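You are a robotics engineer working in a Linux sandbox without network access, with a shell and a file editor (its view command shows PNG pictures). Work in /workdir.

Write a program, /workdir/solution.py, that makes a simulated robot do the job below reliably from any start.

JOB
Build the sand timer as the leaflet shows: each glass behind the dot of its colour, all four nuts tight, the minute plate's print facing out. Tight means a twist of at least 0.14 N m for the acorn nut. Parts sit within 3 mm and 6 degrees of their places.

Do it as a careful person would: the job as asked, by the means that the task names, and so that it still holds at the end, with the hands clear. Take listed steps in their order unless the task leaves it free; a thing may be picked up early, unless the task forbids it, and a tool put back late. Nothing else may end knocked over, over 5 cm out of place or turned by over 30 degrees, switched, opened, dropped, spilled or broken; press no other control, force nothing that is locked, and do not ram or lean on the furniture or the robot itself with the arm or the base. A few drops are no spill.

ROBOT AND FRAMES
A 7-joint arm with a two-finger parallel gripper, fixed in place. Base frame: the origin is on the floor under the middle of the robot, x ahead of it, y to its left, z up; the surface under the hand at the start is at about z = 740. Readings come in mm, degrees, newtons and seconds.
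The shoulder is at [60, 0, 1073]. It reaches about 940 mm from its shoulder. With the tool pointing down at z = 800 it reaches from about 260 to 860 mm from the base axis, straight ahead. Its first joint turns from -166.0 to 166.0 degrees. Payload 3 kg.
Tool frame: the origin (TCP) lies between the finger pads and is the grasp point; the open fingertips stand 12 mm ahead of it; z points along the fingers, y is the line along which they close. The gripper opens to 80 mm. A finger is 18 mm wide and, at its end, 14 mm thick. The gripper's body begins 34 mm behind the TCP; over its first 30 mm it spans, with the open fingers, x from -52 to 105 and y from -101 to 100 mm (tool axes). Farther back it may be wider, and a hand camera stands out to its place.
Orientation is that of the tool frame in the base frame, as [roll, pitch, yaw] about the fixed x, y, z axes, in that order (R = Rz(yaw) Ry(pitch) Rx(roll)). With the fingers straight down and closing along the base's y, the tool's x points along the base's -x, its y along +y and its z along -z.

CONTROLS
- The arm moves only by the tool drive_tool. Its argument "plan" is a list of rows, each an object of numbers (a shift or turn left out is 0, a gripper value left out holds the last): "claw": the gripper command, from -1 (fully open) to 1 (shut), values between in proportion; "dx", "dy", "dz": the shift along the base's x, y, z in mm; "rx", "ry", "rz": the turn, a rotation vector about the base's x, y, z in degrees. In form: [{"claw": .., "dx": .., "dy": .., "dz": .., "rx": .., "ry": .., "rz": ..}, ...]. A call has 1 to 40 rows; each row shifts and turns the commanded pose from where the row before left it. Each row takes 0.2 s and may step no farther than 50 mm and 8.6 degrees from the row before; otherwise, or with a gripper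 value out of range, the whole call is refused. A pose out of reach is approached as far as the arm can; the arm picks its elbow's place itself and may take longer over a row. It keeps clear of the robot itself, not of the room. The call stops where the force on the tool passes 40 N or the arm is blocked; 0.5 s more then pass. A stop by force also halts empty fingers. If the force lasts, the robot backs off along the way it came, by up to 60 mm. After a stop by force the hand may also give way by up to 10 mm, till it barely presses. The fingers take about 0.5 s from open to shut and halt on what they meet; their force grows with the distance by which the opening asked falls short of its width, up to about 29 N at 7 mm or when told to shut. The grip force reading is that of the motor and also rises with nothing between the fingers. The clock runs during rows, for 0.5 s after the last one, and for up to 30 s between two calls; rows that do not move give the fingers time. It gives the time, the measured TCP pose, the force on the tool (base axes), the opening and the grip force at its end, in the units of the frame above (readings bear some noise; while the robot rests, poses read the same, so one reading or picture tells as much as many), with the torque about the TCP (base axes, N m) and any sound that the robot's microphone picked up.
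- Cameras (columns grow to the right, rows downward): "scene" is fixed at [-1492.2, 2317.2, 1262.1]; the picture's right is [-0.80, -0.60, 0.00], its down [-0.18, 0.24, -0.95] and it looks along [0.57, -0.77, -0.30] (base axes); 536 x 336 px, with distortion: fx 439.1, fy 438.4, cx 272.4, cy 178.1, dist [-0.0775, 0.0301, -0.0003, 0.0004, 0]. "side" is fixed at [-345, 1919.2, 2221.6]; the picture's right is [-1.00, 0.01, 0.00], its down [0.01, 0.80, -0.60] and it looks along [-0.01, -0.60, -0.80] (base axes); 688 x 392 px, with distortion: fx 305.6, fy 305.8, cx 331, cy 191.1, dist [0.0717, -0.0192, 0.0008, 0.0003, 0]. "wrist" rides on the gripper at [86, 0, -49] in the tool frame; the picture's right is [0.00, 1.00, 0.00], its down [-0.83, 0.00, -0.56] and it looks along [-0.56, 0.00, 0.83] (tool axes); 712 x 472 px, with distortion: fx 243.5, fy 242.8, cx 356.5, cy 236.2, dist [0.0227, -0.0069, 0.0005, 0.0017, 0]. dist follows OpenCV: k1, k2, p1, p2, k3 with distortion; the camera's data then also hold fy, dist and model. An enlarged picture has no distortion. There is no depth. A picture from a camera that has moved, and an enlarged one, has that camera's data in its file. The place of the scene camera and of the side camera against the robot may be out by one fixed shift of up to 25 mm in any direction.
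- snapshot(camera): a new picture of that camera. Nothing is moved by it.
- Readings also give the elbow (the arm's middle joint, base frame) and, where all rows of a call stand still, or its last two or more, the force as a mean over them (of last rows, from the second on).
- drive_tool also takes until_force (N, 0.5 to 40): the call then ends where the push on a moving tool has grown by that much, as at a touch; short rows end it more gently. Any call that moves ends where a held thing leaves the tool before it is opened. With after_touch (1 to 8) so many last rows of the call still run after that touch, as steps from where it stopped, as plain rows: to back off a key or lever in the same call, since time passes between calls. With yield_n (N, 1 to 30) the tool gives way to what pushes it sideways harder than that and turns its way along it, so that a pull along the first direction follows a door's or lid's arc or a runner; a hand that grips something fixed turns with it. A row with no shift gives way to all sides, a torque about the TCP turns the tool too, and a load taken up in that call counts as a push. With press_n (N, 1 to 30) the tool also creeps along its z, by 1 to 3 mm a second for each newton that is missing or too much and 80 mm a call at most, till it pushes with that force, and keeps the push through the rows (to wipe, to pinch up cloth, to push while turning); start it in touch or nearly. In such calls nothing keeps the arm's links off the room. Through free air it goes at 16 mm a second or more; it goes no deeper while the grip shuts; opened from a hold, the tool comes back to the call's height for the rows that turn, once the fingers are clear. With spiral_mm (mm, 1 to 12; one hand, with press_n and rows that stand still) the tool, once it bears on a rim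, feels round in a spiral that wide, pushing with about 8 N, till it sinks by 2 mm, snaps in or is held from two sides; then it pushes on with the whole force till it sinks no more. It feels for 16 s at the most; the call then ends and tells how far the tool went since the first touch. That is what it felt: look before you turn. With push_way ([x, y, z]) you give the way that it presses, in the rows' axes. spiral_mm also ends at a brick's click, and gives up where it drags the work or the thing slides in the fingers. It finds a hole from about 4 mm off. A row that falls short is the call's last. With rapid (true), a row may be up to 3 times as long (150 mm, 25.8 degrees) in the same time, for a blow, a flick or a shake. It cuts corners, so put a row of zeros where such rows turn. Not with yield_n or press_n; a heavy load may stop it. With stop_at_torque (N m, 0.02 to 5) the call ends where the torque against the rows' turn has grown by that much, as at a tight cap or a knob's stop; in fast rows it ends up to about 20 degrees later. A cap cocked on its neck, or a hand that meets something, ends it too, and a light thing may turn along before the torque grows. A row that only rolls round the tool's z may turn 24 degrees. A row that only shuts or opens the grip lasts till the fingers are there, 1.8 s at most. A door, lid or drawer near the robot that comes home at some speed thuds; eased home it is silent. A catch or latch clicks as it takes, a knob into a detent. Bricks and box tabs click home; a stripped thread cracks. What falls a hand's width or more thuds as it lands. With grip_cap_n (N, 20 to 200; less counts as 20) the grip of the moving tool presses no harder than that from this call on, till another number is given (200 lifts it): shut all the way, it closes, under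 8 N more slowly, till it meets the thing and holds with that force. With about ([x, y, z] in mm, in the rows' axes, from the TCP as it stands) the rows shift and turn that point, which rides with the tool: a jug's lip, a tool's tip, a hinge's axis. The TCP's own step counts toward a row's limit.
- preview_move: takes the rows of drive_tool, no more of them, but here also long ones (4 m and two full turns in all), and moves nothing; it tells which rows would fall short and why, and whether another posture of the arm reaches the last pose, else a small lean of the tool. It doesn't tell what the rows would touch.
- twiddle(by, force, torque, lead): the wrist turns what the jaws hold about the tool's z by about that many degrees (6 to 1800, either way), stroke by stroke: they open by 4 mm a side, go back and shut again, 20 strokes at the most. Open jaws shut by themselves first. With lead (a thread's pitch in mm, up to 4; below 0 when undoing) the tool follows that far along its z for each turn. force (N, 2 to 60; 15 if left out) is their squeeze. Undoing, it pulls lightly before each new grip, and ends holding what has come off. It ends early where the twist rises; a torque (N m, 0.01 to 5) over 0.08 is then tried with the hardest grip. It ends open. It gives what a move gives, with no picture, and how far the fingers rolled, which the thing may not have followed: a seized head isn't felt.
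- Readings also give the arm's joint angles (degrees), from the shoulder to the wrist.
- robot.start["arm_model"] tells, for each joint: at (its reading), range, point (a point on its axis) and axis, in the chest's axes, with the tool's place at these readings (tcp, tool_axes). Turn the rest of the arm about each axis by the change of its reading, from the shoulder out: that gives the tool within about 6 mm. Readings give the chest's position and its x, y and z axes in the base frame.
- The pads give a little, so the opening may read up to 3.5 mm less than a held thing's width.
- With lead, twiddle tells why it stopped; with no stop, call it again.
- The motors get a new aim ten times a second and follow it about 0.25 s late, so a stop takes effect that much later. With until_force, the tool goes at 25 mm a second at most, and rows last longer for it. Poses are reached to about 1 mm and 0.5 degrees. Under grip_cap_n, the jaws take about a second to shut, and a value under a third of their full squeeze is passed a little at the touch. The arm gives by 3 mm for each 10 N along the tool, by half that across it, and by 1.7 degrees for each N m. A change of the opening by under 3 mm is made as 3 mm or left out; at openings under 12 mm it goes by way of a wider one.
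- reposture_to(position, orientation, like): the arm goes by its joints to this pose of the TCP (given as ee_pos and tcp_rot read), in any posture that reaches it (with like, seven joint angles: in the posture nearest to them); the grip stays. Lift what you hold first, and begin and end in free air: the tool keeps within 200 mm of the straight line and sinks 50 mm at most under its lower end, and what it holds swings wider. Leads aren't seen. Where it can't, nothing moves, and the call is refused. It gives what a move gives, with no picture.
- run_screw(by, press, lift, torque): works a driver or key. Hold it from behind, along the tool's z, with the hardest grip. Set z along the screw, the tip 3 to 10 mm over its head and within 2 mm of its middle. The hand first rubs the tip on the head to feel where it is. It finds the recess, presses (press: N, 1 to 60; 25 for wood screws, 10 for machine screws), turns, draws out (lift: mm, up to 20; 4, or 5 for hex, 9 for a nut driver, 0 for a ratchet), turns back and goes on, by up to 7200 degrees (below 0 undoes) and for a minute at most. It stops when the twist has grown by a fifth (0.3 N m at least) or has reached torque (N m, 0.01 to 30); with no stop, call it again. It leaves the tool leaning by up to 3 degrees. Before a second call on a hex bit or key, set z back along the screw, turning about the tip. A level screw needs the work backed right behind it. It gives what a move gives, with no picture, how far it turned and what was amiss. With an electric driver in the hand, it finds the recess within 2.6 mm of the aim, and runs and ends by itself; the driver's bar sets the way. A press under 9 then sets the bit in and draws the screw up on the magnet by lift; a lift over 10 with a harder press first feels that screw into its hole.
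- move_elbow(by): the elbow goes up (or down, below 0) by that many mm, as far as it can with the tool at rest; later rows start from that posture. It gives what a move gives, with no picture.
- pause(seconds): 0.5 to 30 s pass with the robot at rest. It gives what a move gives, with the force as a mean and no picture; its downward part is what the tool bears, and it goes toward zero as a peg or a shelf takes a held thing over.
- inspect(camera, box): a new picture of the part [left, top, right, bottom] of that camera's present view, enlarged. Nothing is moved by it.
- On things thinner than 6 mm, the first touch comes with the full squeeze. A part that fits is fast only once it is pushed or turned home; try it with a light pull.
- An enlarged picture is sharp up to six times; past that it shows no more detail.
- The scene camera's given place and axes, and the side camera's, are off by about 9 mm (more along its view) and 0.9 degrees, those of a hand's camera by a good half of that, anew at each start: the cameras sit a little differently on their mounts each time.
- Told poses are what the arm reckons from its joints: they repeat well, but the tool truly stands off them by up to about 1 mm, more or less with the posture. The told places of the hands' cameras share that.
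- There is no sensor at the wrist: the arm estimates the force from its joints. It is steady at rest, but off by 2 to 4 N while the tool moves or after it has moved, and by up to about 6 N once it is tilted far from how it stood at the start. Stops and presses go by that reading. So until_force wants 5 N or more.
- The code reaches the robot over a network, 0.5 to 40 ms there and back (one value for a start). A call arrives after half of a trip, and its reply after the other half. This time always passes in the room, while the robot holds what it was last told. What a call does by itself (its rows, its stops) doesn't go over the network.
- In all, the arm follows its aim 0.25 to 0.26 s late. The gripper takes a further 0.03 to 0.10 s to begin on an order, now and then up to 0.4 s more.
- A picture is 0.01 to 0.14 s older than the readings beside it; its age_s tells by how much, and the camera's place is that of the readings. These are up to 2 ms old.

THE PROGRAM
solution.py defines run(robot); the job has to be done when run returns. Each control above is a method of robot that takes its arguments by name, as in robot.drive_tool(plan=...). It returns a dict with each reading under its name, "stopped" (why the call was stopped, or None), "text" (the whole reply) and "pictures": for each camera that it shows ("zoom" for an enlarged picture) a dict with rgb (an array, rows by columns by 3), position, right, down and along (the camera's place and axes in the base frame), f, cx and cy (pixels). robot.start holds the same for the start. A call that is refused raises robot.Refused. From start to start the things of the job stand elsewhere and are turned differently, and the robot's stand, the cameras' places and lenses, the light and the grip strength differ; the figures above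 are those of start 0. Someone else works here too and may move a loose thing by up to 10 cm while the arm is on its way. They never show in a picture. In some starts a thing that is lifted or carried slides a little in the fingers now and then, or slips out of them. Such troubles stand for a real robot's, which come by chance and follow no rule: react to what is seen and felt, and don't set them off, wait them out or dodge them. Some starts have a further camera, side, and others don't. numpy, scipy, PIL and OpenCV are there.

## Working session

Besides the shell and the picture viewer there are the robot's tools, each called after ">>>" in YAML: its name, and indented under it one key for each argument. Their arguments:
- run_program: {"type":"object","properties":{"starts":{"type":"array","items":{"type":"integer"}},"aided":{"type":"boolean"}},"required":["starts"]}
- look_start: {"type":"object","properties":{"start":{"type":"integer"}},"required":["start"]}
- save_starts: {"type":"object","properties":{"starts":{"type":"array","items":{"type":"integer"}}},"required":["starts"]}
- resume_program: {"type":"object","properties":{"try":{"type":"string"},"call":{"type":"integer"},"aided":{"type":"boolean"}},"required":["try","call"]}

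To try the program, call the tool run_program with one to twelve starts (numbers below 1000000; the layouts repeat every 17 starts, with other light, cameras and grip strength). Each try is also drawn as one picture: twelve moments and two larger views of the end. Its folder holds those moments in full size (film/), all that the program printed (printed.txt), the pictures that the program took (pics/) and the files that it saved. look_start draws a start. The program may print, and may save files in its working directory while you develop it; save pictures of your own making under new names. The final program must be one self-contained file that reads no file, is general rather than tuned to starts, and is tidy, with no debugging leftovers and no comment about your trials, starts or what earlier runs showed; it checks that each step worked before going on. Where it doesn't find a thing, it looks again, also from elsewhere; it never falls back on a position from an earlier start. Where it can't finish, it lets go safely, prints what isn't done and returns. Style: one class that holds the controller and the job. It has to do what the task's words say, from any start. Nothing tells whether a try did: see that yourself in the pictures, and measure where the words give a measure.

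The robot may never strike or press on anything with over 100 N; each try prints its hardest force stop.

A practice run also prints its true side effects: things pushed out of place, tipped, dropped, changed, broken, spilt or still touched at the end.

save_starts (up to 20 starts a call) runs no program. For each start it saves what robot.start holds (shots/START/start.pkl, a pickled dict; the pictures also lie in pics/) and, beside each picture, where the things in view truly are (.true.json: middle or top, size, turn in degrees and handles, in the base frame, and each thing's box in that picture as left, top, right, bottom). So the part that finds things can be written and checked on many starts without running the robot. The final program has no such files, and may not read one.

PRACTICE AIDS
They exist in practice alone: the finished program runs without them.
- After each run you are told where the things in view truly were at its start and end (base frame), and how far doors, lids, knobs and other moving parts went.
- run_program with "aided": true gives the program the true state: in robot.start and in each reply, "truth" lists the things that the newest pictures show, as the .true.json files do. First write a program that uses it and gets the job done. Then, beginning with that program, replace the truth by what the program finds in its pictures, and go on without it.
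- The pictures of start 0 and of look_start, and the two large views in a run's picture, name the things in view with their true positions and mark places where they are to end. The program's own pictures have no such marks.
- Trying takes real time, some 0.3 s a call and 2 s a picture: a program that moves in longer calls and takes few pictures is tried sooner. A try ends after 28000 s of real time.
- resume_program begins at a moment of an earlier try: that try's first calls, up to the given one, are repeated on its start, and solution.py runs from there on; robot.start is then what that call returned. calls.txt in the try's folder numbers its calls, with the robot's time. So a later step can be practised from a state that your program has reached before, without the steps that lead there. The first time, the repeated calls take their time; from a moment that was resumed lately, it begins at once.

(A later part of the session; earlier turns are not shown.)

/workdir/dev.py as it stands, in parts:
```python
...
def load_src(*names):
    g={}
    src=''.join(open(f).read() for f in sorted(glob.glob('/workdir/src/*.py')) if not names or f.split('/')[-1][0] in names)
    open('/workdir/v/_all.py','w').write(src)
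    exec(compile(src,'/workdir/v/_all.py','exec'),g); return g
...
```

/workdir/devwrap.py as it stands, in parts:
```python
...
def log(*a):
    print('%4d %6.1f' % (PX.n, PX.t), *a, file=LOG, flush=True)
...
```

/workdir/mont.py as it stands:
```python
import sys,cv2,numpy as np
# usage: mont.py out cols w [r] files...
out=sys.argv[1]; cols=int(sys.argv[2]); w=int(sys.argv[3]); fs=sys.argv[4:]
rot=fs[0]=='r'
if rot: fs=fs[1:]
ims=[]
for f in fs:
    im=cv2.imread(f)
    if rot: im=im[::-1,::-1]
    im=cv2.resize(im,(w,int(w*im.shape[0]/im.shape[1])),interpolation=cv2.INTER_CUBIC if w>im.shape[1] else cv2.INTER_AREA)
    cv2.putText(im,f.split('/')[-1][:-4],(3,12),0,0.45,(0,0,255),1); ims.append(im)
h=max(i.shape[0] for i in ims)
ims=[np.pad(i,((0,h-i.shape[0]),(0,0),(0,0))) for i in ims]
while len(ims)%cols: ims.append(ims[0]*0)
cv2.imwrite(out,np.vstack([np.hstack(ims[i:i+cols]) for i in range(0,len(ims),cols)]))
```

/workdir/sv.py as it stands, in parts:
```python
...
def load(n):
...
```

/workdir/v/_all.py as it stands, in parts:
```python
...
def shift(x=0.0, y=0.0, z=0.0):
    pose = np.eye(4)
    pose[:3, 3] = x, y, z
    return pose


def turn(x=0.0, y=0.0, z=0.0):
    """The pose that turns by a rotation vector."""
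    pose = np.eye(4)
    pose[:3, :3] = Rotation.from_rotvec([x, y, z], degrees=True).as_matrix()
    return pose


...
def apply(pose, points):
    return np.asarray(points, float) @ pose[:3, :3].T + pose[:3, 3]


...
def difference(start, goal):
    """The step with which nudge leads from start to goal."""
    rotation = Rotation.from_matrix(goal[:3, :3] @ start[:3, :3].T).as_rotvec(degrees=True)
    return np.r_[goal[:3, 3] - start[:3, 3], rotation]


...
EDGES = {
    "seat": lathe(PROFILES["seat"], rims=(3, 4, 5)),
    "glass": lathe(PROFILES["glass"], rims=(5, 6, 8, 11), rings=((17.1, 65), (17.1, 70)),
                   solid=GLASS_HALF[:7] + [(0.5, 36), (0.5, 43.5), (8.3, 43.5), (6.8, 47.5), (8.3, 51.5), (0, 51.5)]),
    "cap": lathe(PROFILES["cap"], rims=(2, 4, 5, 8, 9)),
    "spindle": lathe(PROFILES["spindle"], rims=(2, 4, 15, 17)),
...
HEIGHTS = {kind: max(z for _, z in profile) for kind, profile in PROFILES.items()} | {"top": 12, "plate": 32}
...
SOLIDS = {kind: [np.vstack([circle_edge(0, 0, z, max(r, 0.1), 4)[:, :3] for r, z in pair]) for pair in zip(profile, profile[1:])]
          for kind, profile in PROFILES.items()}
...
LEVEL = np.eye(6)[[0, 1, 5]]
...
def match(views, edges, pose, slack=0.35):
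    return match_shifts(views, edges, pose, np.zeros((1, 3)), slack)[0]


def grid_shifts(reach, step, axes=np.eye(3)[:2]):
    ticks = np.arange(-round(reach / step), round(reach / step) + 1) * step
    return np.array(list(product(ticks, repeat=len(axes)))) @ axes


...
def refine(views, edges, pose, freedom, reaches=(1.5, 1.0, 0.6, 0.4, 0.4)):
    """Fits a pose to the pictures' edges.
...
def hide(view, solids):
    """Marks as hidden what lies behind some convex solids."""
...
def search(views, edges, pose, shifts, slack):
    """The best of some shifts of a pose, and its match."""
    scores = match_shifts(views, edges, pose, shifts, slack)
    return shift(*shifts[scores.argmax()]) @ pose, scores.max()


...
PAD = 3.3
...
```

```bash
cd /workdir; python summ.py runs/017_start{85,18,28,20} | sed 's/(\([^)]*\))/(\1)/g; s/ check \(0\|1\)\./ c./g; s/\] True/]/g' | cut -c1-330
```

```text
== runs/017_start85
 g0.0
62 STOCK True base [589.6 -66.5 739.9] 169.2 corr [-1.7  0.1 -2.8  0.4 -0.  -0.3] leaflet True
62 seat t0 0. m-9 s.99 s.99 g28.6 |IN b.97 h.86(-1.7,0.4,0.0,-0.0) b.90 h.90(0.4,-0.3,-0.0,-0.0) F-10.3 F-4.6 b.91 c.86 [ 0.2 -0.4  0.1]
87 seat t10 0. m-11 s.99 s.99 g28.6 |IN b.93 h.92(0.7,0.5,0.1,0.0) b.76 h.90(-0.2,-0.3,-0.0,0.0) F-8.2 F-8.2 b.74 h.89(-0.0,0.2,-0.0,0.0) F-12.6 F-8.5 F-8.4 b.73 h.87(0.3,0.2,0.1,0.0) F-14.6 F-14.6 b.75 h.82(-0.1,-0.2,-0.0,-0.0) F-6.4 b.79 c.87 [-0.2 -0.1 -0.1]
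133 seat t30 0. m-20 s.96 s.99 g28.6 |DOWN h.99(0.2,-0.5,0.1,0.0) F-3.8
152 seat t10 0. m-10 s.99 s.97 g28.9 |IN b.98 h.92(0.3,-0.1,0.0,-0.0) b.81 h.96(-0.1,-0.2,-0.0,-0.0) F-11.2 F-10.8 b.80 h.97(2.5,0.1,-0.6,5.7) F-5.3 b.82 c.87 [-0.3  0.3 -0.2]
183 glass t0 0. m-0 s.91 s.89 g19.1 |IN b.95 h.88(0.2,0.5,0.0,-0.0) b.83 h.85(-0.3,0.3,0.0,-0.0) F-5.5 b.83 c.84 [-0.3  0.5  0.9]
207 glass t0 0. m-3 s.92 s.86 g19.1 |IN b.97 h.83(-0.4,0.6,0.0,0.0) b.96 h.78(0.1,0.3,-0.0,0.0) F-5.4 b.97 c.82 [-0.7 -0.2  1.3]
231 glass t0 0. m-3 s.94 s.87 g19.1 |IN b.94 h.82(-0.1,0.5,0.0,-0.0) b.86 h.85(0.5,0.0,-0.0,-0.0) F-5.3 b.88 c.84 [-0.3  0.   0.8]
255 cap t0 0. m-1 s.96 s.98 g25.7 |IN b.84 h.90(-0.3,0.4,0.0,0.0) b.78 h.86(-0.6,-0.1,0.0,0.0) F-5.2 b.77 c.98 [-0.2  1.9  0.7]
279 cap t0 0. m-1 s.94 s.99 g26.2 |IN b.94 h.88(-0.1,0.4,0.0,0.0) b.96 h.94(0.3,0.1,0.0,0.0) F-5.4 b.96 c.99 [ 0.4 -0.1  0.7]
303 cap t0 0. m-1 s.95 s.99 g26.2 |IN b.92 h.89(-0.8,0.5,-0.0,-0.0) b.90 h.89(-0.1,-0.1,-0.0,-0.0) F-5.3 b.94 c.00 [-0.3  0.2  0.8]
327 spindle t0 0. m-2 s.94 s.85 g16.6 |IN b.97 h.72(-0.1,-0.2,-0.0,-0.0) b.94 h.78(-0.3,0.2,0.0,-0.0) F-5.1 b.91 c.60 [0.3 0.5 0.7]
353 spindle t0 0. m-2 s.93 s.84 g16.6 |IN b.93 h.77(0.4,-0.1,0.0,-0.0) b.92 h.80(-0.2,0.4,-0.0,0.0) F-5. b.92 c.86 [0.  0.2 0.8]
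379 spindle t0 0. m-5 s.82 s.89 g16.6 |IN b.97 h.88(1.6,0.5,-1.4,0.4) b.97 h.89(0.1,0.0,-0.0,-0.0) F-6.4 b.95 c.78 [-0.3 -0.5  0.5]
405 spindle t-10  0. m-5 s.92 s.83 g16.4 |IN b.96 h.89(2.6,0.5,0.9,1.5) b.95 h.87(0.3,0.0,-0.1,0.0) F-14.4 F-23.6 F-5.5 b.99 c.90 [ 0.2 -0.5  0.8]
432 top t-0.1 -0.1 m-1 s.98 s.98 g49.4 |IN b.93 h.95(0.3,0.4,0.0,0.0) b.00
448 TROUBLE the base is not where it was b.86
485 STOCK True base [590.4 -67.  739.9] 169.3 corr [-1.7  0.1 -2.8  0.4 -0.  -0.3] leaflet True |IN b.00
488 TROUBLE the base is not where it was b.92
525 STOCK True base [590.4 -67.2 739.9] 169.3 corr [-1.7  0.1 -2.8  0.4 -0.  -0.3] leaflet True |IN b.02
528 TROUBLE the base is not where it was STOP: held thing left the tool; the commanded pose is now the measured o []
548 TROUBLE the top has slipped out of the fingers
== runs/017_start18
 g0.0
62 STOCK True base [658.4  35.9 739.9] -98.7 corr [-0.5  3.   0.9 -0.4  0.2  0.2] leaflet True
62 seat t0 0. m-9 s.99 s.99 g28.9 |IN b.97 h.94(0.0,0.1,0.0,0.0) b.96 h.96(-0.6,0.3,-0.0,0.0) F-4.6 b.94 c.87 [-0.2 -0.  -0.4]
86 seat t10 0. m-9 s.99 s.99 g29.2 |IN b.96 h.96(-0.6,0.5,-0.1,-0.0) b.82 h.95(0.3,-0.1,0.0,-0.0) F-4.5 b.85 c.89 [-0.2 -0.1 -0.3]
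110 seat t10 0. m-10 s.99 s.99 g28.5 |IN b.95 h.94(0.2,0.3,0.0,-0.0) b.75 h.90(-0.1,-0.0,-0.0,-0.0) F-6.6 b.85 c.89 [ 0.2  0.2 -0.3]
134 glass t0 0. m-0 s.94 s.86 g18.7 |IN b.98 h.86(-0.4,0.2,-0.0,-0.0) b.96 h.83(0.5,-0.4,0.0,-0.0) F-5.5 b.97 c.83 [ 0.8 -0.2  0.5]
158 glass t0 0. m-3 s.92 s.84 g18.7 |IN b.98 h.83(-0.0,0.5,0.0,-0.0) b.98 h.80(-0.3,-0.2,0.0,-0.0) F-5.5 b.99 c.76 [ 0.5 -0.4  0.8]
182 glass t0 0. m-3 s.95 s.84 g18.7 |IN b.94 h.84(-0.3,0.6,0.0,0.0) b.87 h.83(0.2,-0.5,-0.0,0.0) F-5.7 b.90 c.81 [ 0.6 -0.2  0.6]
206 cap t0 0. m-1 s.90 s.97 g25.7 |IN b.98 h.97(0.3,0.6,-0.0,-0.0) b.96 h.95(-0.3,-0.1,0.0,0.0) F-5.3 b.96 c.97 [ 0.5 -0.1  0.4]
230 cap t0 0. m-3 s.92 s.97 g25.7 STOP:pped in row 5: the held thing left the tool; the commanded pose is  []
240 TROUBLE the cap has slipped out of the fingers g0.0 b.94
278 STOCK False base [657.5  36.  739.9] -98.6 corr [-0.5  3.   0.9 -0.4  0.2  0.2] leaflet True
308 STOCK False base [657.5  36.  739.9] -98.6 corr [-0.5  3.   0.9 -0.4  0.2  0.2] leaflet True
308 cap t20 0. m-6 s.91 s.99 g25.4 |IN b.98 h.96(-0.7,0.5,-0.3,0.0) b.95 h.97(0.5,-0.1,0.2,-0.0) F-6.1 b.96 c.99 [0.7 0.4 0.3]
332 TROUBLE no cap was found g0.0 b.95
369 STOCK False base [657.3  35.6 739.9] -98.7 corr [-0.5  3.   0.9 -0.4  0.2  0.2] leaflet True
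399 STOCK False base [657.3  35.6 739.9] -98.7 corr [-0.5  3.   0.9 -0.4  0.2  0.2] leaflet True
399 TROUBLE no cap was found g0.0 b.96
436 STOCK True base [656.9  35.7 739.9] -98.6 corr [-0.5  3.   0.9 -0.4  0.2  0.2] leaflet True
436 cap_ t50 0. m-4 s.94 s.97 g26.1 |DOWN h.97(0.0,-0.3,0.0,0.0) F-4.5
455 cap_ t50 0. m-7 s.28
458 TROUBLE the cap is not where it was
== runs/017_start28
 g0.0
59 STOCK True base [431.5  49.4 739.9] -10.8 corr [-3.1  3.3  1.   0.5 -0.1 -0.5] leaflet True
59 seat t0 0. m-9 s.98 s.94 g29.0 |IN b.98 h.91(-1.8,0.5,0.0,-0.0) b.94 h.87(-0.5,-0.1,-0.0,-0.0) F-4.2 b.92 c.89 [ 0.   0.1 -0.2]
83 seat t10 0. m-10 s.99 s.99 g28.6 |IN b.92 h.99(-0.4,0.4,-0.1,0.0) b.80 h.98(0.0,-0.2,0.0,0.0) F-4.8 b.75 c.90 [0.3 0.6 0. ]
107 seat t10 0. m-10 s.99 s.00 g28.6 |IN b.95 h.94(-0.5,-0.3,-0.1,-0.0) b.83 h.96(0.5,-0.3,0.1,-0.0) F-11.7 F-11.4 b.81 h.93(-0.9,0.5,-0.2,-0.0) F-11.3 F-11.1 b.82 h.93(0.2,-0.1,0.0,-0.0) F-4.6 b.84 c.89 [-0.6  0.3 -0.2]
145 glass t0 0. m-0 s.94 s.89 g18.9 |IN b.99 h.88(-0.1,0.5,-0.0,-0.0) b.96 h.88(0.0,-0.0,0.0,0.0) F-5.3 b.96 c.84 [-0.2  0.5  0.6]
169 glass t0 0. m-3 s.94 s.88 g18.9 |IN b.95 h.89(-0.0,0.1,0.0,-0.0) b.88 h.86(-0.0,-0.4,-0.0,-0.0) F-5.8 b.91 c.83 [-0.5 -0.2  0.6]
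193 glass t0 0. m-3 s.96 s.89 g18.9 |IN b.97 h.87(0.3,0.3,-0.0,-0.0) b.99 h.82(-0.0,0.0,0.0,-0.0) F-5.3 b.99 c.81 [0.4 0.7 1.1]
217 cap t0 0. m-5 s.94 s.99 g26.0 |IN b.96 h.98(-0.4,-0.0,-0.0,0.0) b.95 h.99(0.2,0.1,0.0,0.0) F-5.4 b.97 c.98 [0.4 0.1 0.4]
241 cap t-10  0. m-6 s.98 s.98 g25.4 |IN b.98 h.97(-0.3,0.4,0.1,0.0) b.99 h.97(0.2,0.1,-0.0,0.0) F-5.3 b.98 c.99 [0.3 0.5 0.7]
265 TROUBLE there is no way to fit a cap g0.0 b.97
302 STOCK True base [431.7  49.5 739.9] -10.7 corr [-3.1  3.3  1.   0.5 -0.1 -0.5] leaflet True
302 TROUBLE there is no way to fit a cap g0.0 b.95
339 STOCK True base [431.5  49.3 739.9] -10.7 corr [-3.1  3.3  1.   0.5 -0.1 -0.5] leaflet True
339 TROUBLE there is no way to fit a cap g0.0 b.96
376 STOCK True base [431.8  49.6 739.9] -10.8 corr [-3.1  3.3  1.   0.5 -0.1 -0.5] leaflet True
376 cap t50 0. m-21 s.99 s.00 g26.0 |DOWN h.00(0.1,-0.2,0.2,-0.0) F-4.2
395 cap t0 0. m-1 s.93 s.98 g26.0 |IN b.93 h.97(-0.7,0.2,0.0,0.0) b.88 h.96(0.3,0.0,-0.0,0.0) F-5.2 b.89 c.98 [-0.4  0.1  0.4]
419 spindle t0 0. m-2 s.88 s.89 g16.8 |IN b.96 h.82(-0.1,0.1,-0.0,0.0) b.97 h.79(0.2,-0.3,0.0,-0.0) F-5. b.98 c.78 [ 0.9  0.8 -0.1]
445 spindle t0 0. m-2 s.90 s.84 g16.8 |IN b.99 h.77(0.1,0.3,-0.0,-0.0) b.98 h.80(-0.1,0.1,0.0,-0.0) F-5.3 b.98 c.85 [0.4 0.3 0.7]
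471 spindle t-10  0. m-3 s.88 s.87 g16.4 |IN b.96 h.78(0.8,-0.7,-0.1,0.0) b.97 h.79(-0.0,0.4,0.0,0.0) F-5.1 b.97 c.90 [-0.5  0.4  0.5]
497 spindle t20 0. m-7 s.91 s.87 g16.8 |IN b.96 h.88(-0.3,0.1,-0.1,0.0) b.98 h.88(-0.0,0.3,-0.0,0.0) F-4.9 b.00 c.87 [0.5 0.  0.3]
523 top t-0.1 0.2 m-6 s.94 s.95 g49.6 |IN b.00
536 TROUBLE the base is not where it was
== runs/017_start20
 g0.0
62 STOCK True base [521.3  46.8 739.9] -15.3 corr [ 2.6  1.5  6.3  0.1  0.  -0.2] leaflet True
62 seat t0 0. m-9 s.98 s.99 g28.5 |IN b.98 h.88(-1.0,0.4,0.0,-0.0) b.95 h.94(0.8,0.0,-0.0,-0.0) F-4.5 b.95 c.87 [-0.1  0.3 -0. ]
86 seat t10 0. m-10 s.98 s.94 g28.5 |IN b.88 h.95(-0.4,0.3,-0.1,-0.0) b.80 h.95(-0.1,0.0,-0.0,0.0) F-5. b.84 c.88 [ 0.   0.4 -0.1]
110 seat t10 0. m-10 s.98 s.98 g28.5 |IN b.96 h.60(0.7,0.7,0.1,0.0) b.71 h.61(-0.3,-0.0,-0.1,0.0) F-14.1 F-13.9 b.77 h.61(0.1,-0.0,0.0,0.0) F-14.3 F-14. b.72 h.84(-3.6,-0.6,0.9,-6.3) F-12.5 F-12.3 b.67 h.92(-2.3,-0.0,-0.6,-5.9) F-11.9 F-11.5 b.78 h.95(0.1,-0.2,0.1,0.0) F-12.7 F-12.3 b.79 h.95(0.2,0.4,0.1,0.0) F-11.5 F-11.3
166 TROUBLE the seat does not go in |IN b.98 h.94(0.1,-0.4,0.0,-0.0) b.78 h.93(0.2,0.1,0.1,-0.0) F-5.3 b.80 c.92 [ 0.2  0.2 -0.1]
181 glass t0 0. m-0 s.95 s.86 g18.6 |IN b.98 h.86(0.3,0.4,0.0,-0.0) b.96 h.86(0.4,-0.3,0.0,0.0) F-5.6 b.96 c.85 [0.1 0.1 0.8]
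205 glass t-10  0. m-2 s.96 s.88 g18.6 |IN b.96 h.85(0.2,-0.3,-0.0,-0.0) b.98 h.81(0.2,0.0,-0.0,0.0) F-5.4 b.97 c.81 [-0.3  0.9  0.9]
229 glass t0 0. m-3 s.91 s.84 g18.6 |IN b.95 h.86(0.5,0.3,-0.0,-0.0) b.83 h.88(-0.2,-0.3,0.0,-0.0) F-5.5 b.84 c.85 [-0.3  0.4  0.7]
253 cap t0 0. m-1 s.95 s.98 g25.8 |IN b.98 h.90(-0.5,0.4,-0.0,0.0) b.95 h.96(0.2,-0.1,0.0,0.0) F-5.3 b.96 c.97 [ 0.3 -0.   0.4]
277 cap t0 0. m-1 s.93 s.99 g25.5 |IN b.98 h.95(0.1,0.3,-0.0,0.0) b.99 h.96(0.2,0.1,-0.0,-0.0) F-5.5 b.97 c.99 [-0.2  0.4  0.6]
301 cap t0 0. m-1 s.91 s.99 g25.5 |IN b.90 h.96(0.1,0.5,0.0,0.0) b.85 h.97(0.0,-0.3,-0.0,0.0) F-5.4 b.87 c.97 [-0.4  0.2  0.6]
325 spindle t0 0. m-2 s.85 s.87 g16.8 |IN b.97 h.75(-0.2,0.2,0.0,-0.0) b.97 h.73(0.1,-0.0,-0.0,-0.0) F-5.1 b.92 c.89 [-0.   0.7  0.8]
351 spindle t0 0. m-2 s.87 s.82 g16.8 |IN b.97 h.81(-0.5,0.1,-0.0,0.0) b.96 h.77(-0.1,0.1,-0.0,0.0) F-5.2 b.94 c.81 [1.  0.9 0.4]
377 spindle t0 0. m-2 s.91 s.84 g16.8 |IN b.97 h.78(-0.5,0.2,-0.0,-0.0) b.98 h.77(-0.3,-0.2,-0.0,0.0) F-5.2 b.97 c.79 [-0.1  1.2  0.3]
403 spindle t0 0. m-5 s.90 s.87 g16.2 |IN b.98 h.74(-0.1,-0.0,0.0,0.0) b.99 h.71(-0.4,0.1,0.0,0.0) F-5.2 b.99 c.88 [0.3 0.3 0.8]
429 top t-0.3 -0.5 m-9 s.95 s.96 g49.2 |IN b.00
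442 TROUBLE the base is not where it was STOP: held thing left the tool; the commanded pose is now the measured o []
468 TROUBLE the top has slipped out of the fingers g0.0 b.93
505 STOCK True base [520.8  46.5 739.9] -15.4 corr [ 2.6  1.5  6.3  0.1  0.  -0.2] leaflet True
505 top t-8.4 -0.2 m-1 s.98 s.98 g49.2 |IN b.00
518 TROUBLE the base is not where it was
```

```bash
cd /workdir; sed -n '/^ 110/,/^ 181/p' runs/017_start20/log.txt | grep -v -E "sight|drive_tool|grip|cpu" | cut -c1-175 | head -44; python mont.py v/m.png 4 400 $(ls runs/017_start20/o01[1-6]*.jpg | head -12) $(ls runs/017_start85/o04[34]*.jpg | tail -4)
```

```text
 110  117.7 TAKE seat wood [632.8 387.5 749.9] upright tilt [10.  0.] merit -10
 117  127.3   feel False short by [ 0.2  0.1 -0.7] [-0.   0.   0.1] F [-0.9, 1.3, -1.4]
 120  131.9 INSTALL seat at [46. -0. 14.] tilt [10.  0.] merit -8
 123  136.0   base score 0.96 d [-0.7 -0.1  0.1] TRUE-est [ 1.3  0.4 -0.4] yaw -15.0 tilt 0
 124  136.0   held seat match 0.34 -> 0.60 d [ 0.7  0.7  0.1  0.   0.  -0. ] free 0.66 [ 0.7  0.5 -0.5] TRUE-est [-0.6  1.6 -2.2] yaw 151.0 tilt 6
 126  138.1   base score 0.71 d [-0.1 -0.1 -0.2] TRUE-est [ 1.5  0.5 -0.4] yaw -15.0 tilt 0
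 127  138.1   held seat match 0.60 -> 0.61 d [-0.3 -0.  -0.1  0.   0.  -0. ] free 0.63 [-0.1 -0.3  0.2] TRUE-est [-0.5  1.1 -2. ] yaw 151.0 tilt 6
 128  139.7   pre-err [-0.3 -0.3 -0.9  0.1  0.1 -0.3] F [-0.2, 1.0, -2.3]
 129  141.3   feel True short by [ -0.4  -0.2 -14.1] [ 0.1  0.1 -0.3] F [0.4, 0.4, -0.8]
 130  142.6   feel True short by [ -0.7  -0.2 -13.9] [ 0.1  0.1 -0.3] F [1.2, 0.1, -1.3]
 133  144.4   base score 0.77 d [ 0.1  0.2 -0.1] TRUE-est [ 1.3  0.2 -0.4] yaw -15.0 tilt 0
 134  144.4   held seat match 0.59 -> 0.61 d [ 0.1 -0.   0.   0.   0.  -0. ] free 0.65 [-0.2 -0.4  0.2] TRUE-est [-0.9  0.8 -1.5] yaw 150.0 tilt 6
 135  146.2   pre-err [ 0.4  0.  -0.3  0.1  0.1  0.1] F [-1.4, 0.9, -2.1]
 136  147.8   feel True short by [ -0.1   0.  -14.3] [0.1 0.1 0.1] F [-1.0, 1.2, -1.1]
 137  149.1   feel True short by [  0.   -0.3 -14. ] [0.1 0.2 0.1] F [0.5, 1.1, 1.0]
 140  151.0   base score 0.72 d [-0.2  0.   0.1] TRUE-est [ 1.5  0.2 -0.4] yaw -15.0 tilt 0
 141  151.0   held seat match 0.40 -> 0.84 d [-3.6 -0.6  0.9 -0.  -6.3  0. ] free 0.83 [-0.1 -0.2  0. ] TRUE-est [ 0.8 -0.1 -0.2] yaw 149.0 tilt 10
 142  152.7   pre-err [ 0.8  0.5  0.5 -0.3 -0.1  0.1] F [-1.3, 0.1, -2.2]
 143  154.5   feel True short by [ -0.    0.3 -12.5] [-0.4 -0.2  0.1] F [-0.4, 1.0, -2.0]
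 144  155.8   feel True short by [ -0.   -0.2 -12.3] [-0.4 -0.2  0.1] F [-0.4, 1.0, -0.8]
 147  157.8   base score 0.67 d [-0.3 -0.2 -0. ] TRUE-est [ 1.8  0.4 -0.4] yaw -15.0 tilt 0
 148  157.8   held seat match 0.51 -> 0.92 d [-2.3 -0.  -0.6  0.  -5.9 -0. ] free 0.92 [-0.1 -0.   0. ] TRUE-est [1.6 0.  0.1] yaw 150.0 tilt 6
 149  159.5   pre-err [ 0.9  0.5  0.2 -0.1  0.   0. ] F [-0.8, 0.7, -2.4]
 150  161.5   feel True short by [  0.8  -0.3 -11.9] [-0.1  0.   0. ] F [-0.9, 0.4, -2.1]
 151  162.6   feel True short by [  1.   -0.2 -11.5] [-0.1 -0.1  0. ] F [-2.2, 0.1, 0.1]
 154  164.7   base score 0.78 d [0.1 0.2 0.1] TRUE-est [ 1.7  0.1 -0.4] yaw -15.0 tilt 0
 155  164.7   held seat match 0.90 -> 0.95 d [ 0.1 -0.2  0.1  0.   0.  -0. ] free 0.94 [ 0.1 -0.1 -0. ] TRUE-est [ 2.  -0.3  0.3] yaw 150.0 tilt 2
 156  166.4   pre-err [-0.5  0.4  0.5  0.4 -0.   0.1] F [-1.2, 0.5, -2.4]
 157  168.0   feel True short by [ -0.6   0.2 -12.7] [ 0.4 -0.   0.1] F [-1.1, 0.8, -2.0]
 158  169.3   feel True short by [ -0.3  -0.1 -12.3] [0.3 0.2 0. ] F [-0.5, 2.3, -0.5]
 161  171.4   base score 0.79 d [ 0.1 -0.2 -0. ] TRUE-est [ 1.6  0.4 -0.4] yaw -15.0 tilt 0
 162  171.4   held seat match 0.81 -> 0.95 d [ 0.2  0.4  0.1 -0.   0.   0. ] free 0.94 [ 0.3 -0.1 -0.1] TRUE-est [ 1.6 -0.4  0.7] yaw 150.0 tilt 3
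 163  173.0   pre-err [-0.5  0.7  0.6 -0.2 -0.4 -0. ] F [-1.8, 1.0, -2.8]
 164  174.9   feel True short by [  0.1   1.1 -11.5] [-0.2 -0.4 -0. ] F [-3.0, 1.2, 0.0]
 165  176.1   feel True short by [  0.3   1.2 -11.3] [-0.2 -0.4 -0. ] F [-1.4, 1.6, -1.8]
 166  177.3 TROUBLE the seat does not go in
 167  179.6 INSTALL seat at [46. -0. 14.] tilt [22.2  0. ] merit -12
 170  182.7   base score 0.98 d [0.1 0.4 0.1] TRUE-est [ 1.5 -0.1 -0.4] yaw -15.0 tilt 0
 171  182.7   held seat match 0.79 -> 0.94 d [ 0.1 -0.4  0.  -0.  -0.   0. ] free 0.93 [ 0.1 -0.1 -0. ] TRUE-est [ 1.2 -0.8  0.1] yaw 150.0 tilt 2
 173  184.9   base score 0.78 d [ 0.  -0.  -0.1] TRUE-est [ 1.5 -0.  -0.4] yaw -15.0 tilt 0
 174  184.9   held seat match 0.90 -> 0.93 d [ 0.2  0.1  0.1  0.  -0.  -0. ] free 0.90 [ 0.3 -0.1 -0.1] TRUE-est [ 0.7 -0.4  0.2] yaw 150.0 tilt 3
 175  186.7   pre-err [ 0.   0.2  0.4 -0.1  0.1  0.1] F [-0.9, -0.1, -2.6]
 176  189.2   feel True short by [ 0.2  0.2 -5.3] [-0.   0.2  0.1] F [-0.9, 0.3, -1.4]
 179  191.7   base score 0.80 d [-0.1  0.4 -0.2] TRUE-est [ 1.6 -0.4 -0.4] yaw -15.0 tilt 0
```

View /workdir/v/m.png

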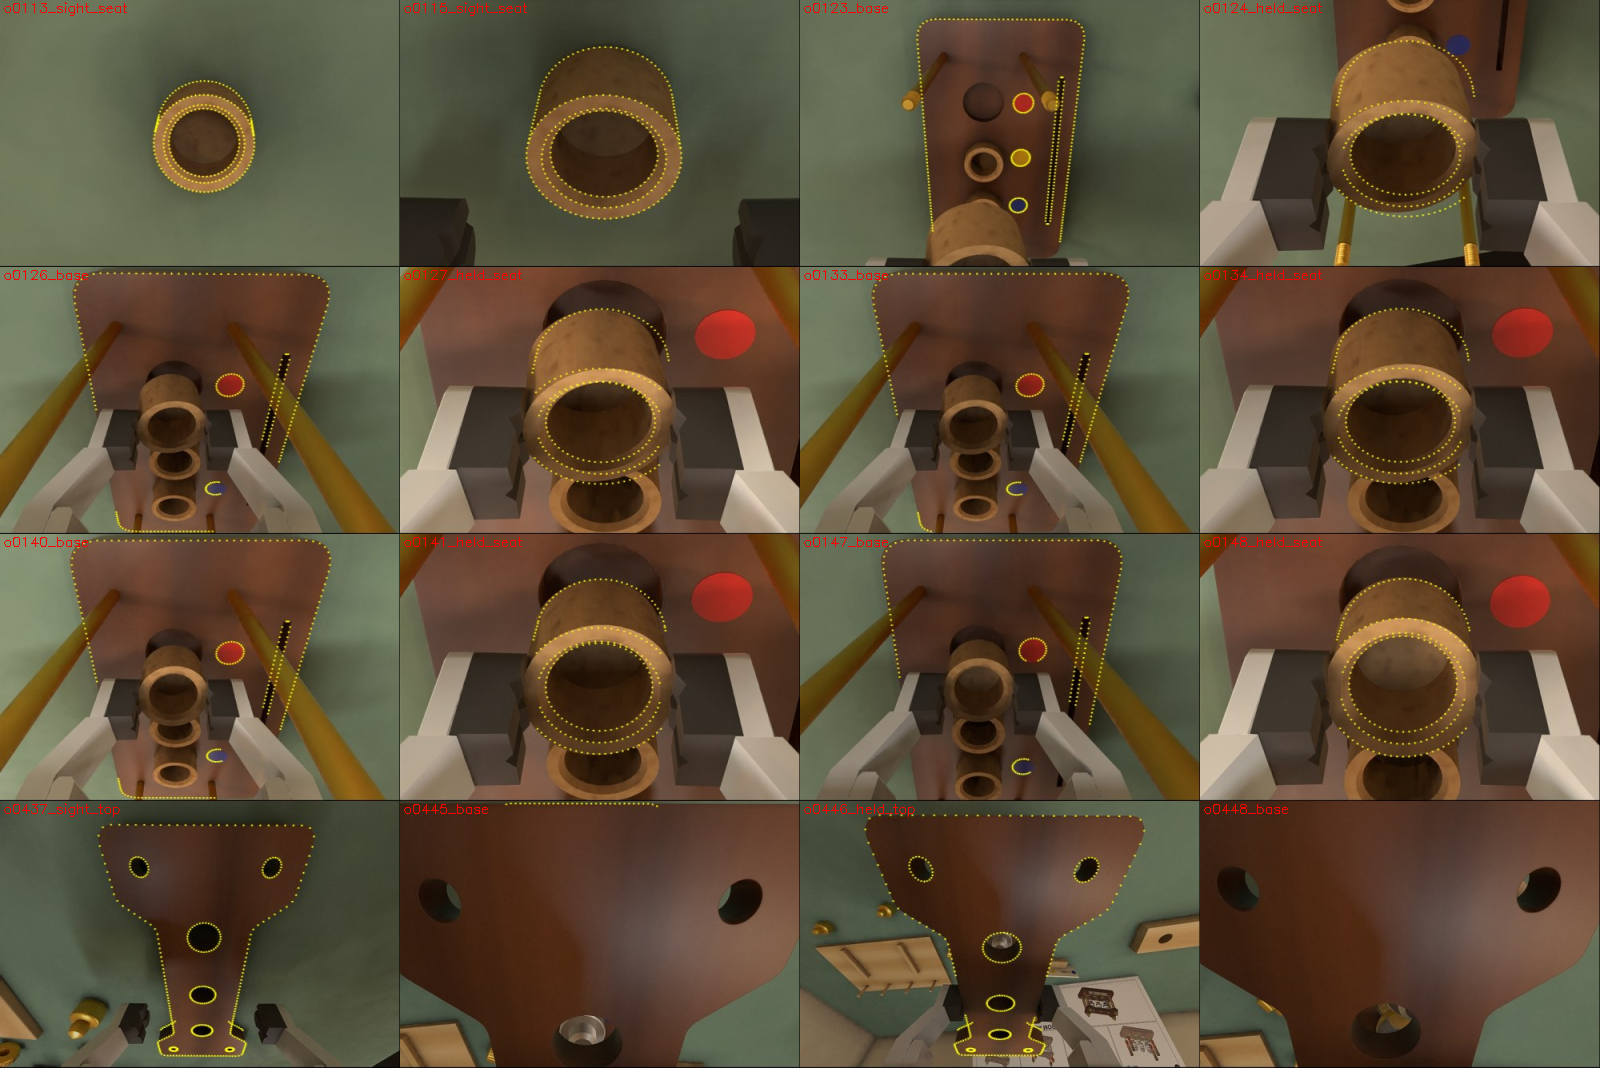

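```bash
cd /workdir; sed -n '/^  87/,/^ 183/p' runs/017_start85/log.txt | grep -v -E "sight|drive_tool|grip|cpu" | cut -c13-175 | sed 's/free.*TRUE/TRUE/; s/F \[.*//'; echo; sed -n '/^ 107/,/^ 145/p' runs/017_start28/log.txt | grep -v -E "sight|drive_tool|grip|cpu" | cut -c13-175 | sed 's/free.*TRUE/TRUE/; s/F \[.*//'
```

```text
TAKE seat wood [791.7 324.5 749.9] upright tilt [10.  0.] merit -11
  feel False short by [-0.6  0.7 -0.7] [0.2 0.2 0. ] 
INSTALL seat at [46. -0. 14.] tilt [10.3  0. ] merit -8
  base score 0.93 d [ 0.6 -0.3 -0. ] TRUE-est [-1.5 -0.4 -0.4] yaw 169.0 tilt 0
  held seat match 0.48 -> 0.92 d [ 0.7  0.5  0.1  0.   0.  -0. ] TRUE-est [ 0.1 -1.3 -0.7] yaw -25.0 tilt 0
  base score 0.76 d [ 0.1  0.1 -0. ] TRUE-est [-1.5 -0.5 -0.4] yaw 169.0 tilt 0
  held seat match 0.79 -> 0.90 d [-0.2 -0.3 -0.   0.   0.  -0. ] TRUE-est [-0.8 -0.5 -0.7] yaw -25.0 tilt 0
  pre-err [ 0.3 -0.1  0.2  0.   0.1  0.1] 
  feel True short by [ 0.3  0.2 -8.2] [0.  0.1 0.1] 
  feel True short by [ 0.3  0.2 -8.2] [0.  0.1 0.1] 
  base score 0.74 d [ 0. -0. -0.] TRUE-est [-1.5 -0.5 -0.4] yaw 169.0 tilt 0
  held seat match 0.93 -> 0.89 d [-0.   0.2 -0.   0.   0.  -0. ] TRUE-est [ 0.2 -0.6 -1.6] yaw -25.0 tilt 0
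  pre-err [ 0.3 -0.2  0.1  0.   0.1  0.1] 
  feel True short by [  0.6  -0.4 -12.6] [0.  0.1 0.1] 
  feel True short by [ 0.4 -0.1 -8.5] [0.  0.1 0.1] 
  feel True short by [ 0.4 -0.2 -8.4] [0.  0.1 0.1] 
  base score 0.73 d [-0.3  0.3  0. ] TRUE-est [-1.2 -0.8 -0.4] yaw 169.0 tilt 0
  held seat match 0.74 -> 0.87 d [ 0.3  0.2  0.1 -0.   0.   0. ] TRUE-est [-0.8 -0.8 -0.7] yaw -25.0 tilt 1
  pre-err [-1.1 -0.2  0.2  0.1 -0.4 -0.4] 
  feel True short by [ -1.   -0.1 -14.6] [ 0.1 -0.4 -0.4] 
  feel True short by [ -1.   -0.1 -14.6] [ 0.1 -0.4 -0.4] 
  base score 0.75 d [-0.  -0.2 -0. ] TRUE-est [-1.3 -0.6 -0.4] yaw 169.0 tilt 0
  held seat match 0.80 -> 0.82 d [-0.1 -0.2 -0.   0.  -0.  -0. ] TRUE-est [ 0.3 -0.6 -1.5] yaw -25.0 tilt 1
  pre-err [ 0.2  0.2 -0.2  0.   0.1  0.1] 
  feel True short by [-0.2  0.1 -6.4] [0.  0.1 0.1] 
  base score 0.79 d [-0.1 -0.3 -0.3] TRUE-est [-1.2 -0.3 -0.4] yaw 169.0 tilt 0
  check 0.87 [-0.2 -0.1 -0.1] True
TAKE seat wood [871.1 318.6 749.9] upright tilt [30.  0.] merit -20
  feel False short by [-0.3  0.3  0.2] [-0.1  0.  -0.1] 
SET DOWN seat
  held seat match 0.81 -> 0.99 d [ 0.2 -0.5  0.1 -0.   0.   0. ] TRUE-est [ 0.5 -1.1  0.3] yaw 102.0 tilt 0
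  feel False short by [-0.2  0.1  0.2] [0.1 0.  0.1] 
  feel True short by [-0.1  0.  -3.8] [0.1 0.  0.1] 
  at [ 339.6 -414.7  749.7] True
TAKE seat wood [ 339.6 -414.7  749.7] upright tilt [10.  0.] merit -10
  feel False short by [ 0.1  0.2 -0.3] [ 0.2 -0.2  0.1] 
INSTALL seat at [-46.   0.  14.] tilt [10.2  0. ] merit -8
  base score 0.98 d [-0.2  0.   0.2] TRUE-est [-0.9 -0.3 -0.4] yaw 169.0 tilt 0
  held seat match 0.87 -> 0.92 d [ 0.3 -0.1  0.   0.  -0.  -0. ] TRUE-est [ 0.8 -0.3  0.5] yaw 163.0 tilt 0
  base score 0.81 d [-0.6  0.2  0.1] TRUE-est [-0.4 -0.6 -0.4] yaw 169.0 tilt 0
  held seat match 0.94 -> 0.96 d [-0.1 -0.2 -0.   0.  -0.  -0. ] TRUE-est [ 0.6 -1.2  0.8] yaw 163.0 tilt 0
  pre-err [-0.3  0.2  0.7 -0.2 -0.1  0.1] 
  feel True short by [  0.2   0.4 -11.2] [-0.2 -0.1  0.1] 
  feel True short by [  0.4   0.4 -10.8] [-0.2 -0.1  0.1] 
  base score 0.80 d [0.1 0.1 0. ] TRUE-est [-0.5 -0.6 -0.4] yaw 169.0 tilt 0
  held seat match 0.55 -> 0.97 d [ 2.5  0.1 -0.6  0.   5.7 -0. ] TRUE-est [-0.  -0.7 -0.1] yaw 162.0 tilt 5
  pre-err [-0.8 -0.1  0.1  0.2  0.2 -0. ] 
  feel True short by [-0.2 -0.1 -5.3] [ 0.2  0.2 -0. ] 
  base score 0.82 d [-0.  -0.1 -0.1] TRUE-est [-0.4 -0.6 -0.4] yaw 169.0 tilt 0
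  check 0.87 [-0.3  0.3 -0.2] True
TAKE glass yellow [660.   75.1 787.4] upright tilt [0. 0.] merit -0

TAKE seat wood [589.5 368.3 749.9] upright tilt [10.  0.] merit -10
  feel False short by [-0.5  0.  -0.3] [ 0.1  0.  -0. ] 
INSTALL seat at [46.  0. 14.] tilt [10.1  0. ] merit -9
  base score 0.95 d [-1.   0.2 -0.1] TRUE-est [-0.1 -0.3 -0.4] yaw -11.0 tilt 0
  held seat match 0.73 -> 0.94 d [-0.5 -0.3 -0.1  0.  -0.  -0. ] TRUE-est [ 0.7 -0.9  0.9] yaw 126.0 tilt 0
  base score 0.83 d [ 0.1  0.5 -0.1] TRUE-est [-0.2 -0.8 -0.4] yaw -11.0 tilt 0
  held seat match 0.75 -> 0.96 d [ 0.5 -0.3  0.1  0.  -0.  -0. ] TRUE-est [ 0.4 -1.   1. ] yaw 126.0 tilt 0
  pre-err [-0.2 -0.4  0.3 -0.1  0.  -0.2] 
  feel True short by [ -0.1   0.5 -11.7] [-0.1  0.  -0.2] 
  feel True short by [ -0.1   0.2 -11.4] [-0.  -0.  -0.2] 
  base score 0.81 d [-0.5 -0.2 -0. ] TRUE-est [ 0.3 -0.6 -0.4] yaw -11.0 tilt 0
  held seat match 0.47 -> 0.93 d [-0.9  0.5 -0.2 -0.  -0.   0. ] TRUE-est [ 1.5 -1.4  0.7] yaw 126.0 tilt 0
  pre-err [ 0.1  0.2  0.2 -0.1  0.   0.2] 
  feel True short by [  0.5   0.3 -11.3] [-0.  -0.   0.2] 
  feel True short by [  0.5   0.2 -11.1] [-0.  -0.   0.2] 
  base score 0.82 d [0.1 0.1 0.1] TRUE-est [ 0.1 -0.7 -0.4] yaw -11.0 tilt 0
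  held seat match 0.88 -> 0.93 d [ 0.2 -0.1  0.   0.  -0.  -0. ] TRUE-est [ 1.2 -0.7  0.4] yaw 126.0 tilt 0
  pre-err [-0.4 -0.8 -0.7 -0.1  0.   0.3] 
  feel True short by [-0.1 -0.2 -4.6] [-0.  -0.   0.3] 
  base score 0.84 d [-0.1 -0.3 -0. ] TRUE-est [ 0.2 -0.4 -0.4] yaw -11.0 tilt 0
  check 0.89 [-0.6  0.3 -0.2] True
TAKE glass yellow [694.4 231.4 793.4] upright tilt [0. 0.] merit -0
```

```bash
cd /workdir; grep -B7 -A1 "left the tool" runs/017_start{18,85,20}/log.txt | cut -d/ -f2- | cut -c1-230 | grep -v -E "     (seat|glass|cap|spindle|nut|plate) "; grep -h -E "^ *(278|308|369|399|436|45[0-9]) " runs/017_start18/log.txt | grep -E "cap|TAKE" | cut -c1-160
```

```text
017_start18/log.txt- 229  269.2   check 0.97 [ 0.5 -0.1  0.4] True
017_start18/log.txt- 229  269.2 -- cpu 1.3
017_start18/log.txt- 230  271.3 TAKE cap steel [697.1 461.4 753.4] upright tilt [0. 0.] merit -3
017_start18/log.txt- 233  277.1   sight cap match 0.92 d [-0.3 -0.8  0.   0.   0.   0. ] TRUE-est [ 1.2  1.4 -0.4] yaw -86.0 tilt 0
017_start18/log.txt- 235  278.8   sight cap match 0.97 d [0.1 0.5 0.  0.  0.  0. ] TRUE-est [ 1.1  0.9 -0.4] yaw -86.0 tilt 0
017_start18/log.txt- 237  281.5   feel False short by [ 0.1  0.5 -0.5] [ 0.1 -0.   0.2] F [-0.2, -0.4, -1.9]
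017_start18/log.txt- 238  282.5   grip 0 -> 25.7 27.7
017_start18/log.txt: 240  285.0    drive_tool pos [696.8, 460.9, 935.1] F [-1.0, 1.0, -2.7] gap 0.0 stopped in row 5: the held thing left the tool; the commanded pose is  []
017_start18/log.txt- 240  285.0 TROUBLE the cap has slipped out of the fingers
--
017_start85/log.txt- 525  603.4 INSTALL top at [ -0.  -0. 118.] tilt [-0.1 -0. ] merit -0
017_start85/log.txt- 528  613.7   base score 0.02 d [-12. -12.   0.] TRUE-est [10.4 12.4 -0.4] yaw 169.0 tilt 0
017_start85/log.txt- 528  613.7 TROUBLE the base is not where it was
017_start85/log.txt- 528  613.7 -- cpu 4.7
017_start85/log.txt: 548  628.2    reposture_to pos [509.3, 381.3, 1007.9] F [0.0, 0.3, 0.1] gap 0.0 the held thing left the tool; the commanded pose is now the measured o []
017_start85/log.txt- 548  628.2 TROUBLE the top has slipped out of the fingers
--
017_start20/log.txt- 436  501.4   feel False short by [-0.3  0.3 -0.2] [-0.  -0.1  0.1] F [-0.8, 1.0, -0.8]
017_start20/log.txt- 437  502.8   grip 0 -> 49.2 43.6
017_start20/log.txt- 439  506.4 -- cpu 0.8
017_start20/log.txt- 439  506.4 INSTALL top at [  0.   0. 118.] tilt [-0.  0.] merit -1
017_start20/log.txt- 442  511.5   base score 0.00 d [-12. -12.   0.] TRUE-est [12.3 11.7 -0.4] yaw -15.0 tilt 0
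017_start20/log.txt- 442  511.5 TROUBLE the base is not where it was
017_start20/log.txt- 442  511.5 -- cpu 0.1
017_start20/log.txt: 468  529.6    reposture_to pos [630.7, 201.7, 1001.3] F [1.7, -5.5, -2.0] gap 0.0 the held thing left the tool; the commanded pose is now the measured o []
017_start20/log.txt- 468  529.6 TROUBLE the top has slipped out of the fingers
 278  310.1       cap steel [825.5 342.  753.4] 0.67 
 308  345.7       cap steel [825.6 342.1 753.4] 0.72 
 308  345.7 TAKE cap steel [825.6 342.1 753.4] upright tilt [20.  0.] merit -6
 399  446.6 TROUBLE no cap was found
 436  483.4       cap steel [775.9 459.3 753.4] 0.79 LYING
 436  483.4 TAKE cap steel [775.9 459.3 753.4] LYING tilt [50.  0.] merit -4
 455  525.0 TAKE cap steel [434.  166.4 753.9] LYING tilt [50.  0.] merit -7
 458  529.1   sight cap match 0.28 d [0. 0. 0. 0. 0. 0.] TRUE-est [-3.   4.6 -1.9] yaw 179.0 tilt 119
 458  529.1 TROUBLE the cap is not where it was
```

```bash
cd /workdir; cat > t22.py <<'EOF'
from dev import *
import sys,re,time
globals().update(load_src())
np.set_printoptions(legacy='1.25',suppress=True,precision=1,linewidth=200)
def fit(views,kind,tool,hold):
    edges=EDGES[kind]
    swings = [tool @ shift(z=PAD) @ turn(x, y) @ shift(z=-PAD) @ hold for x in (0,-5,5) for y in range(-24, 25, 4)]
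    guesses = sorted((search(views, edges, pose, grid_shifts(9, 1.5, tool[:3, [0,2]].T), 1.5) for pose in swings), key=lambda e:-e[1])
    poses=[refine(views,edges,pose,np.eye(6)) for pose in [tool@hold]+[p for p,_ in guesses[:4]]]
    sc=[match(views,edges,p,.5) for p in poses]; sc[0]+=.05
    return poses[np.argmax(sc)],max(sc),np.argmax(sc)
for run in sys.argv[2:]:
    print(run)
    for l in open(run+'/log.txt'):
        b=l[12:].strip()
        if b.startswith('base') and int(l[:4])>62 and 'TRUE' in b:
            try: d=pickle.load(open(run+'/v%04d.pkl'%int(l[:4]),'rb'))
            except Exception: continue
            if not d['held'] or d['held'].kind not in sys.argv[1]: continue
            v=d['view']; base=d['base']
            hide(v,[apply(base@s.pose,so) for s in d['steps'] if s.placed for so in SOLIDS[s.kind]])
            f0=refine([v],base_edges,base,LEVEL,(2,1.5,1,.6,.4,.4)); f=refine([v],base_edges,base,np.eye(6)[[0,1,2,5]],(2,1.5,1,.6,.4,.4))
            eb=np.array(re.search(r'TRUE-est \[(.*?)\]',b).group(1).split(),float); db=difference(f0,f)[:3]
        if b.startswith('held') and b.split()[1] in sys.argv[1] and 'TRUE' in b:
            d=pickle.load(open(run+'/v%04d.pkl'%int(l[:4]),'rb')); v=d['view']; p=d['held']; e=EDGES[p.kind]
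            t=time.time(); f,sc,i=fit([v],p.kind,d['tool'],p.hold)
            k=refine([v],e,d['tool']@p.hold,LEVEL,(1,.6,.4,.4)); mid=[0,0,HEIGHTS[p.kind]/2]
            eh=np.array(re.search(r'TRUE-est \[(.*?)\]',b).group(1).split(),float); dh=apply(f,mid)-apply(k,mid)
            print(l[:4],p.kind,'z%.0f'%(d['tool'][2,3]-740),'%.2f'%sc,i,'old rel',eh-eb-[0,0,.4],'new rel',eh-dh-eb+db-[0,0,.4],'db',db,'tilt %.1f'%np.degrees(np.arccos(f[2,2])),b.split()[-1],'%.1fs'%(time.time()-t))
EOF
python t22.py seat runs/017_start{85,28,20}
```

```text
runs/017_start85
  76 seat z199 1.03 0 old rel [-1.5  0.2  1.2] new rel [ 0.1 -0.4  0.5] db [-0.1 -0.1  0.5] tilt 0.1 0 0.2s
  79 seat z57 1.02 0 old rel [-0.7  0.   0.5] new rel [-0.1 -0.5  0.2] db [-0.3 -0.2  0.4] tilt 0.4 0 0.2s
 101 seat z200 1.01 0 old rel [ 1.6 -0.9 -0.7] new rel [ 0.8 -0.7  0.5] db [-0.1 -0.   0.4] tilt 0.0 0 0.2s
 104 seat z57 1.01 0 old rel [ 0.7  0.  -0.7] new rel [-0.   0.   0.4] db [-0.1 -0.3  0.4] tilt 0.1 0 0.2s
 111 seat z57 1.01 0 old rel [ 1.7 -0.1 -1.6] new rel [ 0.9 -0.  -0.4] db [-0.1 -0.3  0.5] tilt 0.0 0 0.2s
 119 seat z57 1.01 0 old rel [ 0.4  0.  -0.7] new rel [-0.2 -0.2  0.6] db [-0.2 -0.3  0.5] tilt 1.3 1 0.2s
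 126 seat z57 1.02 0 old rel [ 1.6  0.  -1.5] new rel [ 1.  -0.2 -0.1] db [-0.2 -0.3  0.5] tilt 0.9 1 0.2s
 144 seat z300 1.04 0 old rel [ 1.8 -0.5  0.3] new rel [ 1.7 -0.8  1. ] db [-0.2 -0.3  0.5] tilt 0.4 0 0.2s
 166 seat z199 0.99 0 old rel [1.7 0.  0.5] new rel [ 1.2  0.1 -0. ] db [-0.   0.  -0.1] tilt 0.2 0 0.2s
 169 seat z56 1.02 0 old rel [ 1.  -0.6  0.8] new rel [ 0.5 -0.6  0.6] db [ 0.  -0.1  0.3] tilt 0.3 0 0.2s
 176 seat z57 0.97 1 old rel [ 0.5 -0.1 -0.1] new rel [ 0.  -0.1 -0.6] db [ 0.  -0.1  0.3] tilt 5.5 5 0.2s
runs/017_start28
  73 seat z199 1.04 0 old rel [-2.1  0.4  0.7] new rel [-0.5  0.1 -0.2] db [-0.   0.   0.2] tilt 0.3 0 0.2s
  76 seat z56 1.02 0 old rel [-1.6 -0.1  0.9] new rel [-0.5 -0.2  0.3] db [-0.2  0.2  0.3] tilt 0.2 0 0.2s
  97 seat z199 1.04 0 old rel [ 0.2  0.1 -0.1] new rel [ 0.4  0.1 -0.2] db [-0.   0.   0.1] tilt 0.3 0 0.2s
 100 seat z56 1.03 0 old rel [ 0.3  0.2 -0.2] new rel [ 0.4  0.2 -0.2] db [-0.   0.   0.1] tilt 0.2 0 0.2s
 121 seat z200 1.00 0 old rel [ 0.8 -0.6  0.9] new rel [ 0.2 -0.5  0.2] db [-0.  -0.  -0.2] tilt 0.1 0 0.2s
 124 seat z56 1.01 0 old rel [ 0.6 -0.2  1. ] new rel [ 0.3 -0.1  0.9] db [0.1 0.1 0.2] tilt 0.0 0 0.2s
 131 seat z56 1.01 0 old rel [ 1.2 -0.8  0.7] new rel [ 0.4 -0.6  0.3] db [0.1 0.1 0.4] tilt 0.2 0 0.2s
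 138 seat z56 1.01 0 old rel [1.1 0.  0.4] new rel [0.5 0.2 0. ] db [0.  0.  0.2] tilt 0.5 0 0.2s
runs/017_start20
  76 seat z198 1.04 0 old rel [-3.   0.3  0.3] new rel [-1.6 -0.1 -0.3] db [-0.2  0.1  0.3] tilt 0.4 0 0.2s
  79 seat z56 1.03 0 old rel [-1.6 -0.7  0.6] new rel [-1.  -0.8  0.4] db [-0.1  0.1  0.1] tilt 0.3 0 0.2s
 100 seat z200 1.02 0 old rel [-1.3 -0.2  0.9] new rel [-0.7 -0.4  0.5] db [-0.1  0.1  0.2] tilt 0.2 0 0.2s
 103 seat z57 1.03 0 old rel [-1.7  0.  -0.1] new rel [-1.1  0.  -0.2] db [-0.1  0.2  0.5] tilt 0.4 0 0.3s
 124 seat z200 0.96 2 old rel [-1.9  1.2 -2.2] new rel [-1.2 -0.3 -0.3] db [0.  0.  0.2] tilt 5.9 6 0.3s
 127 seat z57 0.96 2 old rel [-2.   0.6 -2. ] new rel [-1.  -0.4  0.1] db [0.2 0.3 0.5] tilt 5.9 6 0.3s
 134 seat z57 0.98 1 old rel [-2.2  0.6 -1.5] new rel [-0.6 -0.7  0.7] db [0.1 0.1 0.3] tilt 5.8 6 0.3s
 141 seat z57 0.98 1 old rel [-0.7 -0.3 -0.2] new rel [ 1.2 -1.2  1.9] db [0.1 0.2 0.4] tilt 9.5 10 0.3s
 148 seat z59 0.96 1 old rel [-0.2 -0.4  0.1] new rel [ 0.5 -0.6  0.4] db [0.2 0.3 0.7] tilt 5.2 6 0.3s
 155 seat z59 1.04 0 old rel [ 0.3 -0.4  0.3] new rel [ 0.1 -0.4  0.5] db [0.1 0.2 0.4] tilt 1.3 2 0.3s
 162 seat z58 1.04 0 old rel [ 0.  -0.8  0.7] new rel [-0.3 -0.8  0.8] db [0.1 0.2 0.5] tilt 1.7 3 0.3s
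 171 seat z202 1.04 0 old rel [-0.3 -0.7  0.1] new rel [-0.5 -0.9  0.2] db [0.  0.  0.2] tilt 1.4 2 0.3s
 174 seat z59 1.04 0 old rel [-0.8 -0.4  0.2] new rel [-0.9 -0.4  0.6] db [0.1 0.2 0.4] tilt 1.8 3 0.3s
```

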